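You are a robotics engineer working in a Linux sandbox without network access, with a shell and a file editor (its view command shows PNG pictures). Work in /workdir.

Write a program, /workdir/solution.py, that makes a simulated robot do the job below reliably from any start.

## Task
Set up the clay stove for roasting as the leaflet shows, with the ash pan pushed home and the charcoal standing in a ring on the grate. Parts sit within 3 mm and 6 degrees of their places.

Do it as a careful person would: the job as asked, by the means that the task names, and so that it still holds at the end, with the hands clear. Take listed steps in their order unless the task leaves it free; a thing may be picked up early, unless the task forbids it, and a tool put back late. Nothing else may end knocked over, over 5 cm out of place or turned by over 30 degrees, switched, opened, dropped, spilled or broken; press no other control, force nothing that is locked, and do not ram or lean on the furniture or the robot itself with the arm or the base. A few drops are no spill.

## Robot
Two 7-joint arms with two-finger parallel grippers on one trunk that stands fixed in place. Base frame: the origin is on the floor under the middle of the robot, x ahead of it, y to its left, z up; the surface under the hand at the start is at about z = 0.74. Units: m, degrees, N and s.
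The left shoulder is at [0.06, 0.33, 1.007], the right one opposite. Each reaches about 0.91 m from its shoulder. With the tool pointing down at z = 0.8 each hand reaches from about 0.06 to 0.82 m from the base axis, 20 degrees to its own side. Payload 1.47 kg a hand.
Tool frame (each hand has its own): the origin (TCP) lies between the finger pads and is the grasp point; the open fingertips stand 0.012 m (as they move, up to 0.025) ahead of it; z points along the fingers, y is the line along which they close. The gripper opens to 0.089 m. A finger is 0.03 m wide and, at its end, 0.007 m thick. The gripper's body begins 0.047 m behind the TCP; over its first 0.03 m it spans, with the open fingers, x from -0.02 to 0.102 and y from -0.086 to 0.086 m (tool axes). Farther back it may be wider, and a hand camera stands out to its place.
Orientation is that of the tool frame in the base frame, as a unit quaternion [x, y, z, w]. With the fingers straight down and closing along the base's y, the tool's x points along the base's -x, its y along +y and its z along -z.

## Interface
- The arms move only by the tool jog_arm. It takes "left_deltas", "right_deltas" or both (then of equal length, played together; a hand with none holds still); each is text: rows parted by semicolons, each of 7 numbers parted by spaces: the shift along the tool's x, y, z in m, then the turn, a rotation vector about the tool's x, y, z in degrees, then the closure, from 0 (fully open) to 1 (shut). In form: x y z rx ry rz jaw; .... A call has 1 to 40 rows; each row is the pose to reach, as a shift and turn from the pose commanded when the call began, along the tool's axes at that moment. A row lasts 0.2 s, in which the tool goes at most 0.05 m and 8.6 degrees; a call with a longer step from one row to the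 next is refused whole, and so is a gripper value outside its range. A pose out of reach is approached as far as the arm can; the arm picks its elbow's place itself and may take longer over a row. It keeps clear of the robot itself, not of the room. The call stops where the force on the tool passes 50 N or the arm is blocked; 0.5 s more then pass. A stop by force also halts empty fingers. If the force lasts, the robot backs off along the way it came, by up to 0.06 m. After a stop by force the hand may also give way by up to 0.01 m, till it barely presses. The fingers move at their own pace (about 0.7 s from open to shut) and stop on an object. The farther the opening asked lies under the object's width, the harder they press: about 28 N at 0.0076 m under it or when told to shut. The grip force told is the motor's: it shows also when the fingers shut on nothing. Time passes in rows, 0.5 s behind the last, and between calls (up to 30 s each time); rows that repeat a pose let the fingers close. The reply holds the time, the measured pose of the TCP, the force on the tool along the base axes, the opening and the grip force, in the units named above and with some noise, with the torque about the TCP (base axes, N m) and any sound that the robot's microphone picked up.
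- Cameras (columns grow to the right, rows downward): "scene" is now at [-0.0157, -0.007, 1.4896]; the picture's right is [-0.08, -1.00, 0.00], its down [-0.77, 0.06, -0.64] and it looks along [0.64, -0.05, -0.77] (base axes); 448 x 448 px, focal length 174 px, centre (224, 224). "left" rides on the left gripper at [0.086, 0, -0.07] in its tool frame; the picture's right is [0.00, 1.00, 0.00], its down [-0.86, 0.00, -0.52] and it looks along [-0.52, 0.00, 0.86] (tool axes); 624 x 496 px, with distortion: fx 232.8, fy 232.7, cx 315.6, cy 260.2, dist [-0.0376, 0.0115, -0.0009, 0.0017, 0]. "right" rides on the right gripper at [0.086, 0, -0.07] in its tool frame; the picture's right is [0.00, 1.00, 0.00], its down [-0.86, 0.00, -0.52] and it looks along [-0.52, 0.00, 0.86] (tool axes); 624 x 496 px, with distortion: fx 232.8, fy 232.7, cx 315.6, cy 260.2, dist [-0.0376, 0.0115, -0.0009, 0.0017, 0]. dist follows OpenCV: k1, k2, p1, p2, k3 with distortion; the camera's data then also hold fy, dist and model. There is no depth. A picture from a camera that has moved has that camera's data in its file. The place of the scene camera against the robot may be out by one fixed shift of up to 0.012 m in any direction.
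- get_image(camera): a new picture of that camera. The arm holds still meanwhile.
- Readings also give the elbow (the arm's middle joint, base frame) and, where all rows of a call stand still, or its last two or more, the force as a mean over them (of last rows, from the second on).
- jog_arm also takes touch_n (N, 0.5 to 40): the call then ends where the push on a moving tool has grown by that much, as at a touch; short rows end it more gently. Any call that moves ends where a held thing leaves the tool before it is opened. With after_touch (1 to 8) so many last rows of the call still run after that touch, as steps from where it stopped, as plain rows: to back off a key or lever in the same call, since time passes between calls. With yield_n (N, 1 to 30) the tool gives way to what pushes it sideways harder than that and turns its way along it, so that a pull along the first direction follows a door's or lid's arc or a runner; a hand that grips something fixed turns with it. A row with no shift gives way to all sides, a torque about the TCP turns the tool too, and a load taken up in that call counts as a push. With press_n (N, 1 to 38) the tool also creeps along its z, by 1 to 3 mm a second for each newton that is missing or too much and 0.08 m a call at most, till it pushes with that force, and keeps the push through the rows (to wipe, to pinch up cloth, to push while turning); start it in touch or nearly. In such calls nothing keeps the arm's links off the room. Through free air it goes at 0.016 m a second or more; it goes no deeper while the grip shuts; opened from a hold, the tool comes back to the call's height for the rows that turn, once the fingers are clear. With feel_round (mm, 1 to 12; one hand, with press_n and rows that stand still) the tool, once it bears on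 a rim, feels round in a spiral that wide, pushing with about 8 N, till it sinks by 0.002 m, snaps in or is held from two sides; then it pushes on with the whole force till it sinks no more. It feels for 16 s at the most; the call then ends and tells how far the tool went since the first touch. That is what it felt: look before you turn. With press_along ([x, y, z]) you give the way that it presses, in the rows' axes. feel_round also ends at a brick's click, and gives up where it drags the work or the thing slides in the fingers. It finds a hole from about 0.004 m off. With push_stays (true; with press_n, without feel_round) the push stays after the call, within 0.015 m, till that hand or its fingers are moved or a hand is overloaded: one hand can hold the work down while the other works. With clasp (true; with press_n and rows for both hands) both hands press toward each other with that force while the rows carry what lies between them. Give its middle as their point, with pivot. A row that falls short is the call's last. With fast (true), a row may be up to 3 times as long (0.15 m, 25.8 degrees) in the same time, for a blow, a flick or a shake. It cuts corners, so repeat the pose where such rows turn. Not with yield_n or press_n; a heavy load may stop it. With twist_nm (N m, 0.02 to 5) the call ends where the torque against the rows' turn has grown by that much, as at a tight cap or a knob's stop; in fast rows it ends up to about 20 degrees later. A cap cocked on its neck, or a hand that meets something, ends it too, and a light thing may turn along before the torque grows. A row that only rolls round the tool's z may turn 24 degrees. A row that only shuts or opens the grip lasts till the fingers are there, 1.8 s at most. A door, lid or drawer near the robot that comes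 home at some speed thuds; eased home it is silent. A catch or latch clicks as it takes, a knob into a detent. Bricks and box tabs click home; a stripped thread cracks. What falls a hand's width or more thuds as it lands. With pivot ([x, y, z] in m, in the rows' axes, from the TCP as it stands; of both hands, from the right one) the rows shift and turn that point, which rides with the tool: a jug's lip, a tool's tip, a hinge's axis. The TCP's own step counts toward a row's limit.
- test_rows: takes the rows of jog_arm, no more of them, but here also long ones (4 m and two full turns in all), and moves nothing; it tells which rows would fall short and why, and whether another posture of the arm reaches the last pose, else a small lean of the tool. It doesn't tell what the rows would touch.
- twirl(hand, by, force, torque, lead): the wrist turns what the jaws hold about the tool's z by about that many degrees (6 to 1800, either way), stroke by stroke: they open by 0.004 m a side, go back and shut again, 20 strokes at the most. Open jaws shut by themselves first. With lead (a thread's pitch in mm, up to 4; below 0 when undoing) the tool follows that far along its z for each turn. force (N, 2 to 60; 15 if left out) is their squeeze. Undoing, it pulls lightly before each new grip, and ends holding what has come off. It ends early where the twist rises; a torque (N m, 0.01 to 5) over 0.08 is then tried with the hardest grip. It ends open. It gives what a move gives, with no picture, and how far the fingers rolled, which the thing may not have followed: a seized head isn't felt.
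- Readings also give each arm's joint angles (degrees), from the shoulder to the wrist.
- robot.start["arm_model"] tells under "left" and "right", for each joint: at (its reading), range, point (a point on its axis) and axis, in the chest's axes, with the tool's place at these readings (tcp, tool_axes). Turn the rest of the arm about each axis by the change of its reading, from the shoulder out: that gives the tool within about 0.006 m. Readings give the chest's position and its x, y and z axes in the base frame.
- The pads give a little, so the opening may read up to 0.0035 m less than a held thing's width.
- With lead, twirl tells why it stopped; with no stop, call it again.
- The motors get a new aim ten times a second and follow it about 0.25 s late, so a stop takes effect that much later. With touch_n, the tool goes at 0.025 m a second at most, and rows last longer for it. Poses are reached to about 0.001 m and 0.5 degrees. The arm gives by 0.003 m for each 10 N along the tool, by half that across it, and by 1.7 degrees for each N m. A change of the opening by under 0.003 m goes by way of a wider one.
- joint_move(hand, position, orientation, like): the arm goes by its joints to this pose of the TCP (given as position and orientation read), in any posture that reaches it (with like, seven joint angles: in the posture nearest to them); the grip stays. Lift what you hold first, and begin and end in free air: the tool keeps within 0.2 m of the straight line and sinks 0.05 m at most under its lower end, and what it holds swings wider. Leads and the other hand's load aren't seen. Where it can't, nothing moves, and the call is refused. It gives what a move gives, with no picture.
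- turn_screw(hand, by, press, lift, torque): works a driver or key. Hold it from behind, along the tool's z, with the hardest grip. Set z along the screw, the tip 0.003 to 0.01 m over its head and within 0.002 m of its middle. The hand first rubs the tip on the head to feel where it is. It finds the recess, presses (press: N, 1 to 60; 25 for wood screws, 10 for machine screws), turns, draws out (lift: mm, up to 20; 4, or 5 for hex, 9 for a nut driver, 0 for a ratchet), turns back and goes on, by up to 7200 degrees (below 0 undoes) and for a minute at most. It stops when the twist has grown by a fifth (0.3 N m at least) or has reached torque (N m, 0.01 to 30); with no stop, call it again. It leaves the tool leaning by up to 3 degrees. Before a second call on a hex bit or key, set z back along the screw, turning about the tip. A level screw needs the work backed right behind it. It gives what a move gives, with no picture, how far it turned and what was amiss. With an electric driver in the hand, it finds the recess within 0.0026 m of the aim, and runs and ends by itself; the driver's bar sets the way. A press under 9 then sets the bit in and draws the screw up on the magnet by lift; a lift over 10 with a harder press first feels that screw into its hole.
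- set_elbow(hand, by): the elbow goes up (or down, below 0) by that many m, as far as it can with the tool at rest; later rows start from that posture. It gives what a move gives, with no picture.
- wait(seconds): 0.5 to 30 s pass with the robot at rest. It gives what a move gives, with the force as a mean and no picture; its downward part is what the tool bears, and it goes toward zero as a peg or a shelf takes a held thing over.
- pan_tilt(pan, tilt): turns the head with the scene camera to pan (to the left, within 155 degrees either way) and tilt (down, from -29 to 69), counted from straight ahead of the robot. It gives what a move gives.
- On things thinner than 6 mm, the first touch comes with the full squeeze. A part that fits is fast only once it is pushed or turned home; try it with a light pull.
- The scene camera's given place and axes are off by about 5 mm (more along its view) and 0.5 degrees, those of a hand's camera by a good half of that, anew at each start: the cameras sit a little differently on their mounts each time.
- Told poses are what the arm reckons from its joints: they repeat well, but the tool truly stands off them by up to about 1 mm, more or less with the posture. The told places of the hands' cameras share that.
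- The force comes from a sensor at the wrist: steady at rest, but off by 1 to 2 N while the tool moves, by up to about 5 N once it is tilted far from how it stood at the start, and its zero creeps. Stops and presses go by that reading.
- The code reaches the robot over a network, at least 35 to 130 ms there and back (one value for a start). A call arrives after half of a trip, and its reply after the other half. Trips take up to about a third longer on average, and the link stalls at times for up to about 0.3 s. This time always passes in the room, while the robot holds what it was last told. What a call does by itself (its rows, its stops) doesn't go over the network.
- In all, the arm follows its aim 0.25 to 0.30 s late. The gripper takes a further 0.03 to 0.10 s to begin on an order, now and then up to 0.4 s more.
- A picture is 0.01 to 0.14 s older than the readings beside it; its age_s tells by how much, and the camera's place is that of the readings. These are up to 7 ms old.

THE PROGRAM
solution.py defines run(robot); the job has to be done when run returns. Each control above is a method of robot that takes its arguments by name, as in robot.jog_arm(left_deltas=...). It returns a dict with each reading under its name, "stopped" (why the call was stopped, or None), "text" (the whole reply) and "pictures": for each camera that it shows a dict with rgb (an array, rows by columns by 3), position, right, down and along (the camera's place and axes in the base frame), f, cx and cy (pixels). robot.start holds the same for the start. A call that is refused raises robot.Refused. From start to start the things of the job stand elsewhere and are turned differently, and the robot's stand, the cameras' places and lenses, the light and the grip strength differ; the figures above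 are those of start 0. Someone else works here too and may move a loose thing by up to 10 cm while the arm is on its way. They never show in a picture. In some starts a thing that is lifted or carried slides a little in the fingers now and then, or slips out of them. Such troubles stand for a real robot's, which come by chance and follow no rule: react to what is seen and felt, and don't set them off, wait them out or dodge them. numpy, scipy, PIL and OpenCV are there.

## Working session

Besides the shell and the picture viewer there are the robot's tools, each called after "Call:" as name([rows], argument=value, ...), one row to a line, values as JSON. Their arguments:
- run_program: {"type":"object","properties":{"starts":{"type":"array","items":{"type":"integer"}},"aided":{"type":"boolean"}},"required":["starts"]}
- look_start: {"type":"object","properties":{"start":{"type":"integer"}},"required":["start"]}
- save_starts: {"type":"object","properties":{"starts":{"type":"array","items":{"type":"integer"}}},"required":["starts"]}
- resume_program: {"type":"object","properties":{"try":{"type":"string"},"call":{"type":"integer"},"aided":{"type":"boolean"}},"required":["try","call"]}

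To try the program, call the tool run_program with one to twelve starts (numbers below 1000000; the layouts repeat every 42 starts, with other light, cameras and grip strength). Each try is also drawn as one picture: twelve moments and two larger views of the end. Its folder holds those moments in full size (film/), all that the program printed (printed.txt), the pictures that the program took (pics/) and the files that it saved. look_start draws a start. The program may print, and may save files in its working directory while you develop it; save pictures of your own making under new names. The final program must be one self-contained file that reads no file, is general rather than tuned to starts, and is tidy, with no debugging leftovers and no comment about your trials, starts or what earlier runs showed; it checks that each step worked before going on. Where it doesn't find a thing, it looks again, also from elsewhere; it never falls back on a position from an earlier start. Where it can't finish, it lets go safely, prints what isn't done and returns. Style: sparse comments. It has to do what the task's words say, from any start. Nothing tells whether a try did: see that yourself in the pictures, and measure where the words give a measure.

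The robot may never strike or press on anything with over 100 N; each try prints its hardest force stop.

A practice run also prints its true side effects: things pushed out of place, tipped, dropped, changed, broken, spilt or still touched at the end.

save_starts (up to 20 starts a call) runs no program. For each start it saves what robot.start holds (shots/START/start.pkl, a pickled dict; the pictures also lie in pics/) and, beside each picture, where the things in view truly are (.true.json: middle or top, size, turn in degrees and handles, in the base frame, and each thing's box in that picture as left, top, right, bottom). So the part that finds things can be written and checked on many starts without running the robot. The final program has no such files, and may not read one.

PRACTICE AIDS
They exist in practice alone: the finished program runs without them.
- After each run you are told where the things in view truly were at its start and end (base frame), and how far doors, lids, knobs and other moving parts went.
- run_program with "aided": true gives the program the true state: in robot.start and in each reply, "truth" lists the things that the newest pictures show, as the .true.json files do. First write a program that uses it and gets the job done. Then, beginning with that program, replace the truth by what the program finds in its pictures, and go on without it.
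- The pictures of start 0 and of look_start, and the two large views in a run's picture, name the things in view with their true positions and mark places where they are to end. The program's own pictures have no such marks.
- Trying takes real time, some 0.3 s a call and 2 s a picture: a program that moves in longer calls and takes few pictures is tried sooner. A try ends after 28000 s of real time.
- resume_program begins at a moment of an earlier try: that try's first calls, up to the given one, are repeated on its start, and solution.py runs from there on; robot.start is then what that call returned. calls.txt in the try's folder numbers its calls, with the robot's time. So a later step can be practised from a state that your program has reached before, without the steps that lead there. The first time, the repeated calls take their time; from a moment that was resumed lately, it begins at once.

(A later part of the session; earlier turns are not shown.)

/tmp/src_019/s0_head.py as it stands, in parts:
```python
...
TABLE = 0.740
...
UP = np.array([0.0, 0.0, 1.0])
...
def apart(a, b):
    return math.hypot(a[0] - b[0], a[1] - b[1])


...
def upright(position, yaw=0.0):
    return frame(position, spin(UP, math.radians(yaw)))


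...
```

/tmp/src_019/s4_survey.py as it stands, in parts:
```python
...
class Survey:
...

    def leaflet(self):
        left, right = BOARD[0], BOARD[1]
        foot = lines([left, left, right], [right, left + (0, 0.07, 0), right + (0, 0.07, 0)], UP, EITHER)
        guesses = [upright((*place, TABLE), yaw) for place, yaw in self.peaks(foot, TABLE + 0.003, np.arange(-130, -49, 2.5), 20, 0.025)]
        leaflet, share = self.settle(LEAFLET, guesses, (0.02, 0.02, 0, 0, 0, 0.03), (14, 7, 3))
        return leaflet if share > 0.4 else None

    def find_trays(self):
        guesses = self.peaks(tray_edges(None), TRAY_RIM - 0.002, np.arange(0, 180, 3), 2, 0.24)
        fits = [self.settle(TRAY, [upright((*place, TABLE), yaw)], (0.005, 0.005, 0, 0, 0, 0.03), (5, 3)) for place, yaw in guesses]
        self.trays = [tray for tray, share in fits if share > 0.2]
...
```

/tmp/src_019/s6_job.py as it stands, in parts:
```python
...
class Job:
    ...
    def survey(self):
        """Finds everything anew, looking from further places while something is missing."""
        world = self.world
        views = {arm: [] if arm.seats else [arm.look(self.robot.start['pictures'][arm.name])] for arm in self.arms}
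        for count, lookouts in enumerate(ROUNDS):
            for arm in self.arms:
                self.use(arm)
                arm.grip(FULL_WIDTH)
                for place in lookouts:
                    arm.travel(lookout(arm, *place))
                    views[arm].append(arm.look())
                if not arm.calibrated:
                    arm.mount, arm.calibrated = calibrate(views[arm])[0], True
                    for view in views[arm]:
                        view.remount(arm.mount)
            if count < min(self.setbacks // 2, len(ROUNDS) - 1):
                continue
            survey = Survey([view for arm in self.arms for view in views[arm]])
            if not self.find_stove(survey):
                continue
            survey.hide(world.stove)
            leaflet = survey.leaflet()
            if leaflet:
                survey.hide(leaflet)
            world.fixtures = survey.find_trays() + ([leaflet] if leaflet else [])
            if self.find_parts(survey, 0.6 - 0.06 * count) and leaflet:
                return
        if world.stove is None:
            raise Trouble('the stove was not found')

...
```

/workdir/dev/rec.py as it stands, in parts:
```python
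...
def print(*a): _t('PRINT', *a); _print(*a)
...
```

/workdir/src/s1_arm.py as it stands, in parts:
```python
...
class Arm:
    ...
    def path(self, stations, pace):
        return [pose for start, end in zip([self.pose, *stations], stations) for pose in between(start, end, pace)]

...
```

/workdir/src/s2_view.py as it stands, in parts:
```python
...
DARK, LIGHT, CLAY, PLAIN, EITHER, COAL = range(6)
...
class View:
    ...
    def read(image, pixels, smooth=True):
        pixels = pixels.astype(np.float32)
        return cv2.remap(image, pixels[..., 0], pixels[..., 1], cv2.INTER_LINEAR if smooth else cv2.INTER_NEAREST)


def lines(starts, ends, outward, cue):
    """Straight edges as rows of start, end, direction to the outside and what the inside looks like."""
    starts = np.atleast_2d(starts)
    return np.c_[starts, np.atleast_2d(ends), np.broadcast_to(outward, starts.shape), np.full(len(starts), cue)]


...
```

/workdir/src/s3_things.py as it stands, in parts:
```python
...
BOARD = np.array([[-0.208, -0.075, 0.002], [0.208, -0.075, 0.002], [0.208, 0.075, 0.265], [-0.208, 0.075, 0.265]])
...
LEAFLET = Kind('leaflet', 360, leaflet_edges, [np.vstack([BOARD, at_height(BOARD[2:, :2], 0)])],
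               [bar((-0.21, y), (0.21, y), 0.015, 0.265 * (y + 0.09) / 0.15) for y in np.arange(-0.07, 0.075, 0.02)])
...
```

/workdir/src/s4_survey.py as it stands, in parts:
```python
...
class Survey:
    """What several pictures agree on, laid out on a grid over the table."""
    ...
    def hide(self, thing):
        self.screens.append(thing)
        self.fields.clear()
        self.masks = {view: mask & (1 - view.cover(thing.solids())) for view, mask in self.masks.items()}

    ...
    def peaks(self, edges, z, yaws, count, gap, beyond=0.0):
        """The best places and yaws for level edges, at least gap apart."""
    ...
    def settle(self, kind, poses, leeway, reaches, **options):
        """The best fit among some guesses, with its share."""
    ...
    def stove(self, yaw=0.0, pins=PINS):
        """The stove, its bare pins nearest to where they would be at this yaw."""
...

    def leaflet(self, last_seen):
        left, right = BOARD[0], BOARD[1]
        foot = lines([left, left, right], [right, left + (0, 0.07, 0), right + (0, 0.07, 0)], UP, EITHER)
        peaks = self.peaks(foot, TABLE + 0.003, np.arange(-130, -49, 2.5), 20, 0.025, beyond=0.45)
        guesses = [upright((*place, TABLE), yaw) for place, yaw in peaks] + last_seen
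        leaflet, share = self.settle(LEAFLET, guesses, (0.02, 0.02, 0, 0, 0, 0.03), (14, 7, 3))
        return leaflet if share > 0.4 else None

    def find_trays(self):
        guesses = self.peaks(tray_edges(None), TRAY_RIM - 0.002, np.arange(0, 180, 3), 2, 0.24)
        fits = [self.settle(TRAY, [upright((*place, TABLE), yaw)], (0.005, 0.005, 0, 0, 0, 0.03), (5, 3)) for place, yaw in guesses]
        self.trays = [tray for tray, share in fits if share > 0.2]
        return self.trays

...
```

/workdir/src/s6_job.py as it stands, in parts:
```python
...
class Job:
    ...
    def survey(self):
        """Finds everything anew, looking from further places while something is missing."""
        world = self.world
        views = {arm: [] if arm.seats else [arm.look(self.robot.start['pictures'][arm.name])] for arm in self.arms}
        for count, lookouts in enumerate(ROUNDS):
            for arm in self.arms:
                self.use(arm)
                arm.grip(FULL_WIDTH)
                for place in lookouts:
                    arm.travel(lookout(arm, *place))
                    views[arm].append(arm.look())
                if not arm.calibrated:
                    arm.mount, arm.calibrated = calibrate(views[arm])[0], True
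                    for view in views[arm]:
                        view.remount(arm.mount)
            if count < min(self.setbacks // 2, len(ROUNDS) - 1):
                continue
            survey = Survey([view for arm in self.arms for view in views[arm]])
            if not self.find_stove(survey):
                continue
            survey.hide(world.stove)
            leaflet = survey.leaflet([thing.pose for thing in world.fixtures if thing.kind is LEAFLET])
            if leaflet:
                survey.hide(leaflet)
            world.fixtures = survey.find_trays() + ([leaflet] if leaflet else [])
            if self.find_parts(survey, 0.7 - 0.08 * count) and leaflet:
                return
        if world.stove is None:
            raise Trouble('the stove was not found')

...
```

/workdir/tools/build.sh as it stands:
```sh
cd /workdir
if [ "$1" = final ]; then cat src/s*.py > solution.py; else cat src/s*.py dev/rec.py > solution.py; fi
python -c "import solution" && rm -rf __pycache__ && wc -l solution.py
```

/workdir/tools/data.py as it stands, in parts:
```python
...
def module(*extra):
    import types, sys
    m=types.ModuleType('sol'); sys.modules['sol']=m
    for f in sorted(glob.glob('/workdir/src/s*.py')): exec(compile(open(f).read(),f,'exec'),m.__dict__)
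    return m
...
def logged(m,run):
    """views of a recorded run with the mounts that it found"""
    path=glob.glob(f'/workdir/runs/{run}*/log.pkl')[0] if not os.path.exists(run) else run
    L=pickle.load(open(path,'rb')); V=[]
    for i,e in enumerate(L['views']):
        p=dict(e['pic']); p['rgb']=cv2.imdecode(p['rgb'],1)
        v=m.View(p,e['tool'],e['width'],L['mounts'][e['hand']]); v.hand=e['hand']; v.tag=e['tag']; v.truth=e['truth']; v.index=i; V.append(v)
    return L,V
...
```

```bash
cd /workdir && cat src/s2_view.py src/s3_things.py
```

```text
# ---------------------------------------------------------------- pictures and edges

DARK, LIGHT, CLAY, PLAIN, EITHER, COAL = range(6)


def camera_pose(picture):
    axes = np.array([picture[key] for key in ('right', 'down', 'along')]).T
    return frame(picture['position'], Rotation.from_matrix(axes).as_matrix())


class View:
    """One picture of a hand camera, with the pose and opening of the hand that took it."""

    def __init__(self, picture, tool, width, mount):
        self.rgb = picture['rgb']
        self.told = camera_pose(picture)
        self.focal = np.array([picture['f'], picture.get('fy', picture['f'])])
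        self.centre = np.array([picture['cx'], picture['cy']])
        self.dist = picture.get('dist', np.zeros(5))
        self.tool, self.width = tool, width
        self.remount(mount)

    def remount(self, mount):
        self.pose = self.told @ mount
        self.eye = self.pose[:3, 3]
        self.__dict__.pop('free', None)

    def project(self, points):
        local = (points - self.eye) @ self.pose[:3, :3]
        depth = np.maximum(local[..., 2], 0.5 * np.hypot(local[..., 0], local[..., 1]) + 1e-9)
        x, y = local[..., 0] / depth, local[..., 1] / depth
        k1, k2, p1, p2, k3 = self.dist
        r2 = x * x + y * y
        gain = 1 + r2 * (k1 + r2 * (k2 + r2 * k3))
        u = x * gain + 2 * p1 * x * y + p2 * (r2 + 2 * x * x)
        v = y * gain + p1 * (r2 + 2 * y * y) + 2 * p2 * x * y
        return np.stack([u, v], -1) * self.focal + self.centre

    def cover(self, bodies, grow=3):
        """Mask of the pixels that show any of these convex bodies."""
        mask = np.zeros(self.rgb.shape[:2], np.uint8)
        for corners in bodies:
            cv2.fillConvexPoly(mask, cv2.convexHull(np.round(self.project(corners)).astype(np.int32)), 1)
        return cv2.dilate(mask, np.ones((2 * grow + 1,) * 2, np.uint8))

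    @cached_property
    def free(self):
        bodies = [carried(self.tool, np.vstack(part)) for part in hand_parts(round(self.width, 4))[:14]]
        mask = 1 - self.cover(bodies)
        mask[:3] = mask[-3:] = mask[:, :3] = mask[:, -3:] = 0
        return mask

    @cached_property
    def colours(self):
        """Brightness, redness and greyness, with the camera's colour cast taken out."""
        rgb = self.rgb.astype(np.float32)
        some = rgb[::4, ::4].reshape(-1, 3)
        level = some.mean(1)
        grey = some[(level > 45) & (level < 235) & (some[:, 0] < 1.35 * some[:, 2])]
        if len(grey) > 100:
            rgb /= np.median(grey / grey.mean(1, keepdims=True), 0)
        red, blue = rgb[..., 0], rgb[..., 2]
        return np.dstack([rgb.mean(2), red - blue, blue - 0.45 * red])

    @cached_property
    def grain(self):
        rough = cv2.GaussianBlur(self.colours, (0, 0), 0.7) - cv2.GaussianBlur(self.colours, (0, 0), 2.0)
        return 1.5 * np.median(np.abs(rough[::3, ::3]), (0, 1)) + 0.3

    @staticmethod
    def read(image, pixels, smooth=True):
        pixels = pixels.astype(np.float32)
        return cv2.remap(image, pixels[..., 0], pixels[..., 1], cv2.INTER_LINEAR if smooth else cv2.INTER_NEAREST)


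def lines(starts, ends, outward, cue):
    """Straight edges as rows of start, end, direction to the outside and what the inside looks like."""
    starts = np.atleast_2d(starts)
    return np.c_[starts, np.atleast_2d(ends), np.broadcast_to(outward, starts.shape), np.full(len(starts), cue)]


def loop(outline, z, cue):
    starts = at_height(outline, z)
    ends = np.roll(starts, -1, 0)
    return lines(starts, ends, np.cross(ends - starts, UP), cue)


def prism(outline, z0, z1, eye, cue):
    """The outline of a prism as seen from eye or, with no cue to tell it by, all its visible edges."""
    shown = np.logical_or if cue == EITHER else np.not_equal
    low, high = loop(outline, z0, cue), loop(outline, z1, cue)
    facing = np.einsum('ij,ij->i', eye - low[:, :3], low[:, 6:9]) > 0
    sides = shown(facing, np.roll(facing, 1))
    edges = np.vstack([high[shown(facing, eye[2] > z1)], low[shown(facing, eye[2] < z0)],
                       lines(low[sides, :3], high[sides, :3], UP, cue)])
    edges[:, 6:9] = (edges[:, :3] + edges[:, 3:6]) / 2 - np.r_[outline.mean(0), (z0 + z1) / 2]
    return edges


def spread(view, edges, pose, spacing):
    """Points along the edges, with their pixels and the outward normals in the picture."""
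    length = np.linalg.norm(view.project(carried(pose, edges[:, 3:6])) - view.project(carried(pose, edges[:, :3])), axis=1)
    marks = np.arange(spacing / 2, length.sum(), spacing)
    which = np.searchsorted(np.cumsum(length), marks)
    edges = edges[which]
    along = edges[:, 3:6] - edges[:, :3]
    points = edges[:, 3:6] - along * ((np.cumsum(length)[which] - marks) / length[which])[:, None]
    pixels, ahead, outside = (view.project(carried(pose, points + step)) for step in (0, 0.01 * along, 0.001 * edges[:, 6:9]))
    normals = (ahead - pixels)[:, ::-1] * (1, -1)
    normals /= np.linalg.norm(normals, axis=1, keepdims=True) + 1e-12
    normals *= np.where(np.sum(normals * (outside - pixels), 1) < 0, -1, 1)[:, None]
    return points, pixels, normals, edges[:, 9].astype(int)


def find_edges(view, edges, pose, reach, mask):
    """For points on the model's edges: the nearest clear edge in the picture, across the edge."""
    points, pixels, normals, cues = spread(view, edges, pose, 2.5)
    if len(points):
        seen = view.read(mask, pixels[:, None], False)[:, 0] > 0
        points, pixels, normals, cues = points[seen], pixels[seen], normals[seen], cues[seen]
    if not len(points):
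        return points, pixels, normals, np.zeros(0)
    offsets = np.arange(-reach - 1.5, reach + 1.51, 0.5)
    across = pixels[:, None] + normals[:, None] * offsets[:, None]
    sideways = (normals[:, ::-1] * (1, -1))[:, None]
    colours = sum(view.read(view.colours, across + step * sideways) for step in (-1, 0, 1)) / 3
    rows = np.arange(len(points))
    channel = np.array([0, 0, 1, 1, 0, 2])[cues]
    profile = colours[rows, :, channel]
    rise = profile[:, 4:] - profile[:, :-4]
    rise = np.where((cues == EITHER)[:, None], np.abs(rise), rise * np.array([1, -1, -1, 1, 1, -1])[cues, None])
    strength = rise / (view.grain[channel][:, None] + 0.012 * colours[:, 2:-2, 0])
    peak = (rise[:, 1:-1] >= rise[:, :-2]) & (rise[:, 1:-1] > rise[:, 2:])
    merit = np.sqrt(np.maximum(strength[:, 1:-1], 0)) * peak * np.exp(-0.7 * (offsets[3:-3] / reach) ** 2)
    best = merit.argmax(1) + 1
    before, top, after = (rise[rows, best + k] for k in (-1, 0, 1))
    offset = offsets[2:-2][best] + np.clip(0.25 * (after - before) / (2 * top - before - after + 1e-6), -0.25, 0.25)
    weight = np.clip((strength[rows, best] - 1.2) / 4, 0, 1) * peak[rows, best - 1]
    return points, pixels + normals * offset[:, None], normals, weight


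def fit(views, model, place, leeway, reaches, masks=None):
    """Moves a model until its edges lie on those in the pictures.

    place(values, view) is the model's pose for a twist, whose six values may be about leeway in size.
    Returns the twist and the share of the visible edges that were found.
    """
    leeway = np.array(leeway, float)
    loose = np.flatnonzero(leeway)
    values = np.zeros(6)
    masks = masks or [view.free for view in views]
    for reach in reaches:
        found = []
        for view, mask in zip(views, masks):
            pose = place(values, view)
            found.append(find_edges(view, model(carried(inverse(pose), view.eye)), pose, reach, mask))
        weight = np.concatenate([edges[3] for edges in found])
        if len(weight) < 12:
            return values, 0.0

        def misses(values):
            return np.concatenate([np.sum((view.project(carried(place(values, view), points)) - pixels) * normals, 1)
                                   for view, (points, pixels, normals, _) in zip(views, found)])

        miss = misses(values)
        slope = np.array([(misses(values + 1e-5 * np.eye(6)[k]) - miss) / 1e-5 for k in loose]).T
        prior = np.diag(1 / leeway[loose] ** 2)
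        step = np.zeros(len(loose))
        for scale in np.geomspace(reach, max(0.5, reach / 5), 5):
            trust = weight / (1 + ((miss + slope @ step) / scale) ** 2) ** 2
            step = -np.linalg.solve(slope.T @ (slope * trust[:, None]) + prior,
                                    slope.T @ (trust * miss) + prior @ values[loose])
        values[loose] += step
    return values, float(np.mean(np.minimum(2 * weight, 1) * (np.abs(miss + slope @ step) < 1.2)))


def finger_edges(width):
    half, tip = width / 2, fingertip(width)
    rows = np.array([[-15.3, 0.2, -34, -15.3, 0.2, -3, 0, -1, 0], [-12, 0.2, -0.7, 12, 0.2, -0.7, 0, -1, 1],
                     [15, 2.5, -1.8, 15, 5.5, -1.8, 0, 0, 1], [15.3, 6.9, -8, 15.3, 6.9, -3, 0, 1, 0],
                     [7.4, 13.8, -26, 7.4, 13.8, -12, 0, 1, 0]])
    starts, ends = rows[:, :3] / 1000 + (0, half, tip), rows[:, 3:6] / 1000 + (0, half, tip)
    return np.vstack([lines(starts * flip, ends * flip, rows[:, 6:] * flip, DARK) for flip in ((1, 1, 1), (1, -1, 1))])


def calibrate(views):
    """How the camera truly sits on its hand, from where the fingers show in its pictures."""
    everywhere = [np.ones(view.rgb.shape[:2], np.uint8) for view in views]
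    edges = finger_edges(np.median([view.width for view in views]))
    mount = np.eye(4)
    for turn, reaches in ((0, (24, 16, 10, 6, 4)), (0.003, (4, 2.5, 2))):
        for view in views:
            view.remount(mount)
        values, share = fit(views, lambda eye: edges, lambda x, view: view.pose @ twist(x) @ inverse(view.pose) @ view.tool,
                            (0.003, 0.003, 0.006, turn, turn, turn), reaches, everywhere)
        mount = mount @ inverse(twist(values))
    return mount, share


# ---------------------------------------------------------------- the things

@dataclass(frozen=True, eq=False)
class Kind:
    """A sort of thing, in a frame at the middle of its foot.

    period is the turn after which it looks the same, solids are its convex parts, and bulks are upright
    obstacles around it: rows of two ends on top, a radius and, for a ring wall, the ring's radius.
    """
    name: str
    period: float
    edges: Callable
    solids: list
    bulks: list


@dataclass(eq=False)
class Thing:
    kind: Kind
    pose: np.ndarray

    @property
    def place(self):
        return self.pose[:3, 3]

    @property
    def yaw(self):
        return yaw_of(self.pose)

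    @property
    def lying(self):
        return tilt_of(self.pose) > 50

    def solids(self):
        return [carried(self.pose, solid) for solid in self.kind.solids]

    def middle(self):
        return self.solids()[0].mean(0)

    def top(self):
        return np.vstack(self.solids())[:, 2].max()

    def bulks(self):
        rows = np.array(self.kind.bulks, float)
        a, b = carried(self.pose, rows[:, :3]), carried(self.pose, rows[:, 3:6])
        tops = np.full(len(rows), self.top()) if self.lying else b[:, 2]
        return np.c_[a[:, :2], b[:, :2], rows[:, 6:], tops]


def block(outline, z0, z1):
    return np.vstack([at_height(outline, z0), at_height(outline, z1)])


def post(radius, top, centre=(0, 0), ring=0.0):
    return (*centre, top, *centre, top, radius, ring)


def bar(start, end, radius, top):
    return (*start, top, *end, top, radius, 0)


PINS = polygon(0.0875, 3, 90)
HEXAGON = polygon(0.0178, 6, 30)
BORE = loop(polygon(0.0039, 12), 0.0547, DARK)
HANDLE = rectangle(-0.0087, 0.0087, -0.0885, -0.0637)
PAN_BODY = rectangle(-0.028, 0.028, -0.031, 0.089)
PAN_MOUTH = loop(rectangle(-0.0251, 0.0251, -0.0281, 0.0862), 0.0254, DARK)
GRATE_HOLES = np.vstack([loop(polygon(0.0033, 8, 0, hole), 0.0128, DARK)
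                         for hole in np.vstack([polygon(0.024, 6), polygon(0.0468, 12)])])
GRILL_RING = np.vstack([loop(polygon(0.0981, 48), 0.0026, EITHER), loop(polygon(0.079, 48), 0.002, EITHER)])
GRILL_BARS = np.arange(-4, 5) * 0.017
GRILL_TAB = block(rectangle(-0.016, 0.016, -0.004, 0.004), 0, 0.028)
TRAY_OUTLINE = rectangle(-0.128, 0.128, -0.168, 0.168)
BOARD = np.array([[-0.208, -0.075, 0.002], [0.208, -0.075, 0.002], [0.208, 0.075, 0.265], [-0.208, 0.075, 0.265]])


def stove_edges(eye, pins=PINS):
    return np.vstack([loop(polygon(0.0776, 60), 0.1498, DARK), prism(polygon(0.0984, 60), 0.1325, 0.148, eye, CLAY)] +
                     [prism(polygon(0.0037, 8, 0, pin), 0.150, 0.159, eye, PLAIN) for pin in pins])


def pan_edges(eye):
    return np.vstack([PAN_MOUTH if eye[2] > 0.045 else prism(PAN_BODY, 0, 0.026, eye, EITHER), handle_edges(eye)])


def grate_edges(eye):
    return np.vstack([prism(polygon(0.0636, 48), 0.004, 0.013, eye, CLAY), GRATE_HOLES])


def briquette_edges(eye):
    outline = prism(HEXAGON, 0, 0.0547, eye, DARK)
    return np.vstack([outline, BORE]) if 0.08 < eye[2] < 0.2 else outline


def briquette_top(eye):
    return np.vstack([loop(HEXAGON, 0.0547, COAL), BORE])


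def handle_edges(eye):
    return prism(HANDLE, 0.0023, 0.0257, eye, CLAY)


def rest_edges(eye):
    edges = prism(polygon(0.012, 20), 0, 0.0236, eye, CLAY)
    edges[:, [0, 1, 3, 4]] *= 1 - 4.6 * edges[:, [2, 2, 5, 5]]
    return edges


def rest_top(eye):
    edges = rest_edges(eye)
    return edges[edges[:, 2] > 0.02]


def grill_edges(eye):
    rows = [GRILL_RING]
    for y in GRILL_BARS:
        x = math.sqrt(0.074 ** 2 - y ** 2)
        rows += [lines((-x, y + side * 0.0018, 0.003), (x, y + side * 0.0018, 0.003), (0, side, 0), EITHER) for side in (1, -1)]
    return np.vstack(rows)


def tray_edges(eye):
    return loop(TRAY_OUTLINE, 0.0134, DARK)


def leaflet_edges(eye):
    ends = np.roll(BOARD, -1, 0)
    return lines(BOARD, ends, (BOARD + ends) / 2 - BOARD.mean(0), EITHER)


STOVE = Kind('stove', 360, stove_edges,
             [np.vstack([at_height(polygon(0.075, 24), 0), block(polygon(0.0995, 24), 0.13, 0.15)])],
             [post(0.011, 0.150, ring=0.088), post(0.077, 0.075)] + [post(0.004, 0.162, pin) for pin in PINS])
PAN = Kind('ash pan', 360, pan_edges, [block(PAN_BODY, 0, 0.026), block(HANDLE, 0.002, 0.026)],
           [bar((x, -0.022), (x, 0.08), 0.0105, 0.026) for x in (-0.018, 0, 0.018)] + [bar((0, -0.082), (0, -0.03), 0.01, 0.026)])
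GRATE = Kind('grate', 60, grate_edges, [block(polygon(0.064, 24), 0, 0.013), block(polygon(0.009, 8), 0.013, 0.034)],
             [post(0.064, 0.013), post(0.009, 0.034)])
BRIQUETTE = Kind('briquette', 60, briquette_edges, [block(HEXAGON, 0, 0.055)], [(0, 0, 0, 0, 0, 0.055, 0.0175, 0)])
REST = Kind('pot rest', 20, rest_edges, [block(polygon(0.0123, 12), 0, 0.024)], [(0, 0, 0, 0, 0, 0.024, 0.0125, 0)])
GRILL = Kind('grill', 180, grill_edges, [block(polygon(0.098, 24), 0, 0.004), GRILL_TAB],
             [post(0.098, 0.004), bar((-0.013, 0), (0.013, 0), 0.005, 0.028)])
GRILL_METAL = replace(GRILL, solids=[GRILL_TAB] + [block(rectangle(-0.07, 0.07, y - 0.002, y + 0.002), 0, 0.004) for y in GRILL_BARS] +
                      [block(np.vstack([polygon(radius, 24)[[k - 1, k]] for radius in (0.079, 0.098)]), 0, 0.004) for k in range(24)])
TRAY = Kind('tray', 180, tray_edges, [block(TRAY_OUTLINE, 0, 0.014)],
            [bar(a, b, 0.005, 0.014) for a, b in zip(0.975 * TRAY_OUTLINE, 0.975 * np.roll(TRAY_OUTLINE, 1, 0))] +
            [bar((x, -0.125), (x, 0.125), 0.042, 0.005) for x in (-0.08, -0.027, 0.027, 0.08)])
LEAFLET = Kind('leaflet', 360, leaflet_edges, [np.vstack([BOARD, at_height(BOARD[2:, :2], 0)])],
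               [bar((-0.21, y), (0.21, y), 0.015, 0.265 * (y + 0.09) / 0.15) for y in np.arange(-0.07, 0.075, 0.02)])


def tipped(kind, axis, angle):
    """The pose of a thing that is tipped about a level axis and rests on the floor, its middle over the origin."""
    axes = spin(axis, math.radians(angle))
    corners = kind.solids[0] @ axes.T
    return frame((*-corners.mean(0)[:2], -corners[:, 2].min()), axes)


def end_over_end(kind):
    return tipped(kind, (1, 0, 0), 180)


def halfway(kind):
    """The pose from which one tipping stands a thing up: on its side or, for the pan, on its nose."""
    return tipped(kind, (1, 0, 0), -90) if kind is PAN else tipped(kind, (0, 1, 0), 90)


PAN_ON_TABLE = [tipped(PAN, (0, 1, 0), angle) for angle in (0, 180, 90, -90)]


def refit(thing, views, leeway, reaches, screens=(), edges=None):
    """The thing where these pictures show it, and how well it fits; screens are things that hide parts of them."""
    masks = [view.free & (1 - view.cover([solid for screen in screens for solid in screen.solids()])) for view in views]
    values, share = fit(views, edges or thing.kind.edges, lambda x, view: nudged(thing.pose, x), leeway, reaches, masks)
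    return Thing(thing.kind, nudged(thing.pose, values)), share


def hole_down(rest, views, masks):
    """The pot rest, turned end over end if the pictures show its hole at the top or its foot without one."""
    other = Thing(REST, rest.pose @ end_over_end(REST))
    rings = at_height(np.vstack([polygon(0.002, 8), polygon(0.0085, 8)]), 0)
    evidence = 0.0
    for (view, mask), (end, sign) in itertools.product(zip(views, masks), ((rest, 1), (other, -1))):
        eye = carried(inverse(end.pose), view.eye)
        pixels = view.project(carried(end.pose, rings))[None]
        if unit(eye)[2] < -0.4 and view.read(mask, pixels, False).all():
            light = view.read(view.colours, pixels)[0, :, 0] + 5
            evidence += sign * (0.82 - light[:8].mean() / np.median(light[8:])) * (unit(eye)[2] / np.linalg.norm(eye)) ** 2
    return other if evidence < 0 else rest
```

```bash
cd /workdir && cat > tools/leaf.py <<'EOF'
import sys,glob,pickle,numpy as np
sys.path.insert(0,'tools')
from data import *
m=module()
def one(path):
    L,V=logged(m,path)
    out=[]
    # surveys: runs of survey-tagged views
    groups=[];cur=[]
    for v in V:
        if 'survey' in str(v.tag): cur.append(v)
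        elif cur: groups.append(cur);cur=[]
    if cur: groups.append(cur)
    return L,V,groups
p=sorted(glob.glob('runs/027*/log.pkl'))[0]
L,V,g=one(p)
print(L.keys()); print([v.tag for v in V][:30]); print([len(x) for x in g])
print([t for v in V[:10] for t in (v.truth or []) if 'leaf' in t['name']][:1])
EOF
python tools/leaf.py; cat dev/rec.py
```

```text
dict_keys(['views', 'fits', 'moves', 'mounts'])
['survey', 'survey', 'survey', 'survey', 'survey', 'survey', 'survey', 'survey', 'survey', 'survey', 'find_stove', 'take', 'take', 'take', 'drag', 'take', 'take', 'inspect', 'carry', 'take', 'set_down', 'inspect', 'take', 'set_down', 'inspect', 'take', 'set_down', 'inspect', 'take', 'survey']
[10, 8]
[{'name': 'stove leaflet', 'centre': [0.949, -0.366, 0.873], 'size': [0.42, 0.193, 0.265], 'yaw': -89.0, 'tilt': 0, 'foot_top_z': [0.74, 1.005]}]


# ---- development recorder
import sys, pickle, time, traceback
_L = dict(views=[], fits=[], moves=[]); _T = []; _S = dict(t=0.0, truth=None)
def _who(n=2):
    f = sys._getframe(n)
    while f.f_code.co_name.startswith(('<', '_')) or f.f_code.co_name in ('refit', 'best_fit', 'overlook', 'arrive', 'jog', 'follow', 'by_joints'): f = f.f_back
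    return f.f_code.co_name
def _t(*a): _T.append(f"{_S['t']:6.1f} " + ' '.join(str(x) for x in a))
def _p(P): return f"({P[0,3]:.4f},{P[1,3]:.4f},{P[2,3]:.4f},{yaw_of(P):.1f})"
class _Robot:
    def __init__(s, r): s.r = r; s.start = r.start; s.Refused = r.Refused; s.n = 0
    def __getattr__(s, k):
        def f(**kw):
            s.n += 1
            try: r = getattr(s.r, k)(**kw)
            except s.Refused as e:
                _t('   REFUSED', k, str(e)[:200]); raise
            _S['t'] = r.get('time_s', _S['t'])
            if k == 'get_image': _S['truth'] = r.get('truth'); _S['pic'] = r['pictures'][kw['camera']]
            else:
                h = kw.get('hand') or ('left' if 'left_deltas' in kw else 'right')
                heard = [l for l in r['text'].split('\n') if 'heard' in l]
                _t(f'   #{s.n}', _who(), h[0], np.round(r[h + '_position'], 4).tolist(), 'w', r[h + '_width'], 'F', r[h + '_wrist_force'], 'M', r[h + '_moment'], 'j7', r[h + '_joint angles'][6],
                   ('TOUCH' if "row's line" in r['stopped'] else r['stopped'][:120]) if r['stopped'] else '', *heard)
            return r
        return f
_look = Arm.look
def _look2(self, picture=None):
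    v = _look(self, picture); p = dict(picture or _S['pic']); p['rgb'] = cv2.imencode('.png', p['rgb'])[1]
    v.index = len(_L['views']); _L['views'].append(dict(pic=p, hand=self.name, tool=v.tool, width=v.width, tag=_who(), truth=_S['truth']))
    _t('   view', v.index, self.name[0], _who()); return v
Arm.look = _look2
_refit, _fit = refit, fit
def refit(thing, views, *a, **k):
    r = _refit(thing, views, *a, **k); w = _who()
    if w not in ('settle', 'likeness', 'in_hand'):
        _L['fits'].append(dict(who=w, kind=thing.kind.name, before=thing.pose, after=r[0].pose, share=r[1], views=[v.index for v in views]))
        d = inverse(thing.pose) @ r[0].pose
        _t('   fit', w, thing.kind.name, _p(r[0].pose), f'{r[1]:.2f}', 'd', np.round(d[:3, 3] * 1000, 1).tolist(), f'{yaw_of(d):.1f}')
    return r
def fit(views, *a, **k):
    r = _fit(views, *a, **k); w = sys._getframe(1).f_code.co_name
    if w in ('calibrate',):
        _t('   fit', w, np.round(r[0][:3] * 1000, 1).tolist(), np.round(np.degrees(r[0][3:]), 1).tolist(), f'{r[1]:.2f}')
    return r
_in_hand = in_hand
def in_hand(thing, view):
    r = _in_hand(thing, view); d = inverse(thing.pose) @ r.pose
    _t('   fit in_hand', np.round((r.place - thing.place) * 1000, 1).tolist(), f'{yaw_of(d):.1f}')
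    _L['fits'].append(dict(who='held', kind=thing.kind.name, before=thing.pose, after=r.pose, share=1, views=[view.index])); return r
_next = World.next_move
def _next2(self):
    t = time.process_time(); snap = [(th.kind.name, th.pose) for th in [self.stove, *self.fixtures, *self.loose]]; mv = _next(self)
    _L['moves'].append(dict(world=snap, seated=[SEATS.index(x) for x in self.seated]))
    if mv: _t('MOVE', mv.thing.kind.name, 'LYING' * mv.thing.lying, mv.arm.name, _p(mv.thing.pose), '->', _p(mv.goal), 'seat', SEATS.index(mv.seat) if mv.seat else None, 'pitch', round(180 - tilt_of(mv.thing.pose @ mv.grip.pose)), 'w', mv.grip.width, f'cost {mv.cost:.1f} {time.process_time() - t:.1f}s')
    else: _t('NO MOVE')
    return mv
World.next_move = _next2
_parts = Job.find_parts
def _parts2(self, survey, least):
    r = _parts(self, survey, least); _t('SURVEY', r, *[th.kind.name[:4] + 'L' * th.lying + 'I' * (tilt_of(th.pose) > 130) + f'({th.place[0]:.3f},{th.place[1]:.3f},{th.yaw:.0f})' for th in [self.world.stove, *self.world.fixtures, *self.world.loose]]); return r
Job.find_parts = _parts2
_print, _run, _init = print, run, Job.__init__
def print(*a): _t('PRINT', *a); _print(*a)
def _init2(self, robot): _init(self, robot); _S['job'] = self
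Job.__init__ = _init2
def run(robot):
    _S['truth'] = robot.start.get('truth')
    try: _run(_Robot(robot))
    except Exception:
        _t(traceback.format_exc()); _print(traceback.format_exc()[-600:])
    finally:
        _L['mounts'] = {a.name: a.mount for a in _S['job'].arms}
        open('trace.txt', 'w').write('\n'.join(_T) + '\n'); pickle.dump(_L, open('log.pkl', 'wb'))
```

```bash
cd /workdir && cat > tools/leaf.py <<'EOF'
import sys,glob,pickle,numpy as np
sys.path.insert(0,'tools')
from data import *
import multiprocessing as mp
cv2.setNumThreads(1)
m=module()
def one(path):
    try: L,V=logged(m,path)
    except Exception as e: return []
    groups=[];cur=[]
    for v in V:
        if v.tag=='survey': cur.append(v)
        elif cur: groups.append(cur);cur=[]
    if cur: groups.append(cur)
    T=[t for v in V for t in (v.truth or []) if 'leaf' in t['name']]
    if not T: return []
    c=np.array(T[0]['centre'][:2]); out=[]
    for gi,g in enumerate(groups):
        if len(g)<8: continue
        S=m.Survey(g[:10] if gi==0 else g[:8]); st=S.stove()
        if st: S.hide(st)
        left,right=m.BOARD[0],m.BOARD[1]
        foot=m.lines([left,left,right],[right,left+(0,.07,0),right+(0,.07,0)],m.UP,m.EITHER)
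        rows=[]
        for place,yaw in S.peaks(foot,m.TABLE+.003,np.arange(-130,-49,2.5),8,.025,beyond=.45):
            th,sh=S.settle(m.LEAFLET,[m.upright((*place,m.TABLE),yaw)],(.02,.02,0,0,0,.03),(14,7,3))
            rows.append((sh,m.apart(th.place,c)))
        out.append((path.split('/')[1],gi,rows))
    return out
if __name__=='__main__':
    paths=sorted(glob.glob('runs/02[0-7]*/log.pkl'))
    with mp.Pool(2) as p: R=[r for rs in p.imap(one,paths) for r in rs]
    pickle.dump(R,open('dev/leaf.pkl','wb'))
    for n in range(1,9):
        bad=[];miss=[]
        for name,gi,rows in R:
            sh,d=max(rows[:n])
            if sh<=.4: miss.append((name,gi))
            elif d>.05: bad.append((name,gi,round(sh,2)))
        print(n,len(R),'false',bad,'missed',miss)
EOF
OMP_NUM_THREADS=1 timeout 570 python tools/leaf.py
```

```text
1 148 false [] missed []
2 148 false [('026_start14', 0, 0.59)] missed []
3 148 false [('026_start14', 0, 0.59), ('026_start14', 5, 0.66)] missed []
4 148 false [('026_start14', 0, 0.59), ('026_start14', 5, 0.66), ('027_start111', 3, 0.6)] missed []
5 148 false [('026_start14', 0, 0.59), ('026_start14', 5, 0.66), ('027_start111', 3, 0.6)] missed []
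6 148 false [('026_start14', 0, 0.59), ('026_start14', 5, 0.66), ('026_start14', 8, 0.61), ('027_start111', 3, 0.6)] missed []
7 148 false [('026_start14', 0, 0.59), ('026_start14', 1, 0.61), ('026_start14', 5, 0.66), ('026_start14', 8, 0.62), ('027_start111', 3, 0.6)] missed []
8 148 false [('021_start27', 0, 0.61), ('026_start14', 0, 0.59), ('026_start14', 1, 0.61), ('026_start14', 5, 0.66), ('026_start14', 8, 0.62), ('026_start27', 0, 0.63), ('027_start111', 3, 0.6)] missed []
```

```bash
cd /workdir && python - <<'EOF'
import re
p='src/s4_survey.py'; s=open(p).read()
old=s[s.index("    def leaflet(self, last_seen):"):s.index("    def find_trays(self):")]
new='''    def leaflet(self):
        left, right = BOARD[0], BOARD[1]
        foot = lines([left, left, right], [right, left + (0, 0.07, 0), right + (0, 0.07, 0)], UP, EITHER)
        for place, yaw in self.peaks(foot, TABLE + 0.003, np.arange(-130, -49, 2.5), 4, 0.025, beyond=0.45):
            leaflet, share = self.settle(LEAFLET, [upright((*place, TABLE), yaw)], (0.02, 0.02, 0, 0, 0, 0.03), (14, 7, 3))
            if share > 0.4:
                return leaflet
        return None

'''
open(p,'w').write(s.replace(old,new))
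p='src/s6_job.py'; s=open(p).read()
s=s.replace("survey.leaflet([thing.pose for thing in world.fixtures if thing.kind is LEAFLET])","survey.leaflet()")
open(p,'w').write(s)
EOF
grep -n "leaflet(" src/*.py tools/*.py | head; cat tools/mockall.sh; time bash tools/mockall.sh 2>&1 | tail -45
```

```text
src/s4_survey.py:141:    def leaflet(self):
src/s6_job.py:97:            leaflet = survey.leaflet()
export OMP_NUM_THREADS=1
python /workdir/tools/mock.py $(seq 0 2 41) > /tmp/o0 2>&1 & python /workdir/tools/mock.py $(seq 1 2 41) > /tmp/o1 2>&1; wait; sort -n /tmp/o0 /tmp/o1
0 0cm 0d 2s ~br15 Pl28 Gl15 Bl30 Br Br15 Bl ~bl Br ~bl Br Rr Rr Rr15 Lr
1 19cm -10d 2s ~br ~bl Sr Pl28 Gl Bl Br Bl Bl Bl Bl Rr Rr Rr15 Lr
2 14cm 0d 2s ~rl Sl ~pl30 Pr28 Gl Bl Bl Bl Bl Bl Bl Rl Rr15 Rr15 Lr
3 12cm -67d 3s ~br ~bl15 Sl ~pl15 Pr28 Gl Bl Bl Br Bl Bl Bl Rr Rr Rr Lr
4 0cm 0d 2s ~rr Pl28 Gl15 Br Br Br ~bl42 Br ~bl Br ~bl Br Rr Rr15 ~rr Rr15 Lr
5 0cm 0d 1s ~bl15 ~pl Pl28 Gl15 Bl15 Bl Bl Bl Bl Bl Rl Rl15 Rl15 Ll
6 11cm 0d 2s ~rr15 Sl ~pl30 Pr28 Gl Bl15 Bl Bl Br Bl ~bl15 Bl Rr Rr Rr Lr
7 7cm 10d 2s ~br Sl Pr38 Gl Bl Br Bl Br Bl Bl Rr15 Rr Rr15 Lr
8 0cm 0d 2s ~pl28 Pl28 Gl15 Bl Bl15 Bl Bl Bl Bl Rr15 Rr Rr15 Lr
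9 15cm 58d 3s ~bl ~bl Sl ~pl Pl28 Gl Bl Bl Bl Bl Bl Br Rr15 Rr Rr15 Lr
10 0cm 0d 2s ~rl15 ~pl Pr28 Gl Bl Bl15 Bl Bl Bl Bl Rl Rr Rr15 Lr
11 5cm -10d 2s Sl ~pl Pr28 Gl15 Bl15 Bl Bl Bl Bl Bl Rr Rr30 Rr30 Lr15
12 0cm 0d 2s ~br ~pl Pl28 Gl15 Br Br Br Br ~bl Br ~bl Br Rr Rr Rr15 Lr
13 4cm 10d 2s ~bl Sl ~pl30 Pl28 Gl Bl15 Bl Bl Bl ~bl30 Bl ~bl30 Br Rr Rr Rr Lr
14 0cm 0d 2s ~pl Pl28 Gl Bl Bl Bl15 Bl Bl ~br30 Br Rr15 Rr Rr15 Lr
15 10cm -77d 4s ~bl ~bl Sl Pr28 Gl Bl15 Bl Bl Bl Bl ~bl15 Bl Rl Rl Rl15 Ll30
16 7cm 10d 2s ~bl ~rl Sl ~pl Pl28 Gl Bl Bl Bl Bl Bl ~bl15 Bl Rl Rl Rl15 Lr15
17 0cm -48d 2s Sl Pr28 Gl Bl Bl Bl Bl Bl ~bl30 Br Rr Rr Rr Lr
18 5cm 67d 6s ~rr Sr ~pl Pl28 Gl Bl Br Bl Bl ~br15 Bl ~br30 Br Rr Rr Rr15 Lr
19 12cm 0d 2s ~rr ~bl15 Sr ~pl Pr28 Gl15 Bl15 Bl Bl Bl Bl Bl Rr Rr Rr Lr
20 9cm -67d 2s Sl ~pl Pr28 Gl Bl15 Bl Bl Bl Bl ~bl15 Bl Rr15 Rr15 Rr15 Lr15
21 5cm 10d 3s ~bl Sl ~pl Pl28 Gl Bl30 Bl Bl Bl Bl Bl Rr Rr15 Rr15 Lr15
22 7cm 10d 2s ~bl15 Sl ~pl15 Pl28 Gl Bl15 Bl Bl Bl Bl Bl Rl Rr15 Rl15 Lr15
23 0cm 0d 2s ~pl Pr28 Gl Bl15 Bl Bl Bl Bl Bl Rr Rl Rl15 Lr15
24 0cm 19d 2s Sl ~pl42 Pr28 Gl15 Bl Br15 Bl Bl Bl Bl Rr Rr Rr15 Lr
25 2cm -77d 3s Sl Pl28 Gl Bl15 Bl Bl Bl Bl ~bl15 Br Rr15 Rr15 Rr15 Lr
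26 0cm 77d 4s Sr ~pl42 Pr28 Gl Br Bl Bl Bl Bl ~br30 Br Rr Rr Rr Lr
27 6cm 67d 5s ~rl Sl ~pl Pr28 Gl Bl Bl Bl15 Bl Bl ~br30 Br Rr Rr Rr15 Lr
28 4cm 10d 3s Sl ~pl15 Pl28 Gl15 Bl15 Bl Bl Bl Bl Bl Rr Rr15 Rl15 Lr15
29 4cm 0d 2s Sl ~pl Pl28 Gl Bl15 Br Bl30 Bl Bl Bl Rr15 Rr15 Rr30 Lr15
30 8cm 67d 3s ~rr Sl ~pl Pr28 Gl Bl15 Bl Bl30 Bl Bl Bl Rr Rr Rr15 Lr
31 12cm 10d 2s ~br Sr Pr28 Gl Br Bl Bl Br Bl ~bl Bl Rr Rr Rr Lr
32 9cm 96d 4s Sr ~pl Pr28 Gl Br15 Bl15 Bl Bl Bl ~bl52 Br Rl Rr Rr Lr
33 0cm 0d 3s ~pl15 Pr28 Gl Bl15 Bl Bl Bl ~bl15 Bl ~bl15 Bl Rl Rr15 Rr15 Lr15
34 20cm 10d 2s ~br Sr ~pl15 Pl28 Gl Bl Bl Br Br Br Bl Rr Rr Rr30 Lr
35 0cm 0d 2s ~rr15 ~pl15 Pr28 Gl Bl Bl Bl Bl Bl ~bl15 Bl Rr Rr Rr15 Lr
36 0cm 0d 1s Pr28 Gl15 Br Br Br30 Br Br ~bl Br Rr Rr15 Rr15 Lr
37 14cm 77d 3s ~br ~bl Sr ~pl15 Pr28 Gl15 Bl Br Bl Bl Bl Bl Rr Rr Rr15 Lr
38 15cm -77d 3s ~br Sr15 Sl Pr28 Gl15 Br Br Br Bl Br ~bl Br Rr Rr Rr15 Lr
39 9cm 29d 4s ~pl Sl Pl28 Gl Bl15 Bl Bl Bl Bl Bl Rl Rl Rr30 Lr30
40 9cm -77d 2s ~bl15 Sl Pl38 Gl Bl Br Bl Bl Bl ~br30 Br Rr15 Rr Rr15 Lr
41 21cm -77d 6s ~br30 ~bl Sl ~pl30 Pl28 Gl Bl Bl Bl Br Bl Bl Rl Rr15 Rr15 Lr
real	3m17.445s
user	6m10.813s
sys	0m2.035s
```

```bash
cd /workdir && bash tools/build.sh && python -c "import ast;ast.parse(open('solution.py').read())" && wc -l solution.py
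```

```text
1871 solution.py
1871 solution.py
```

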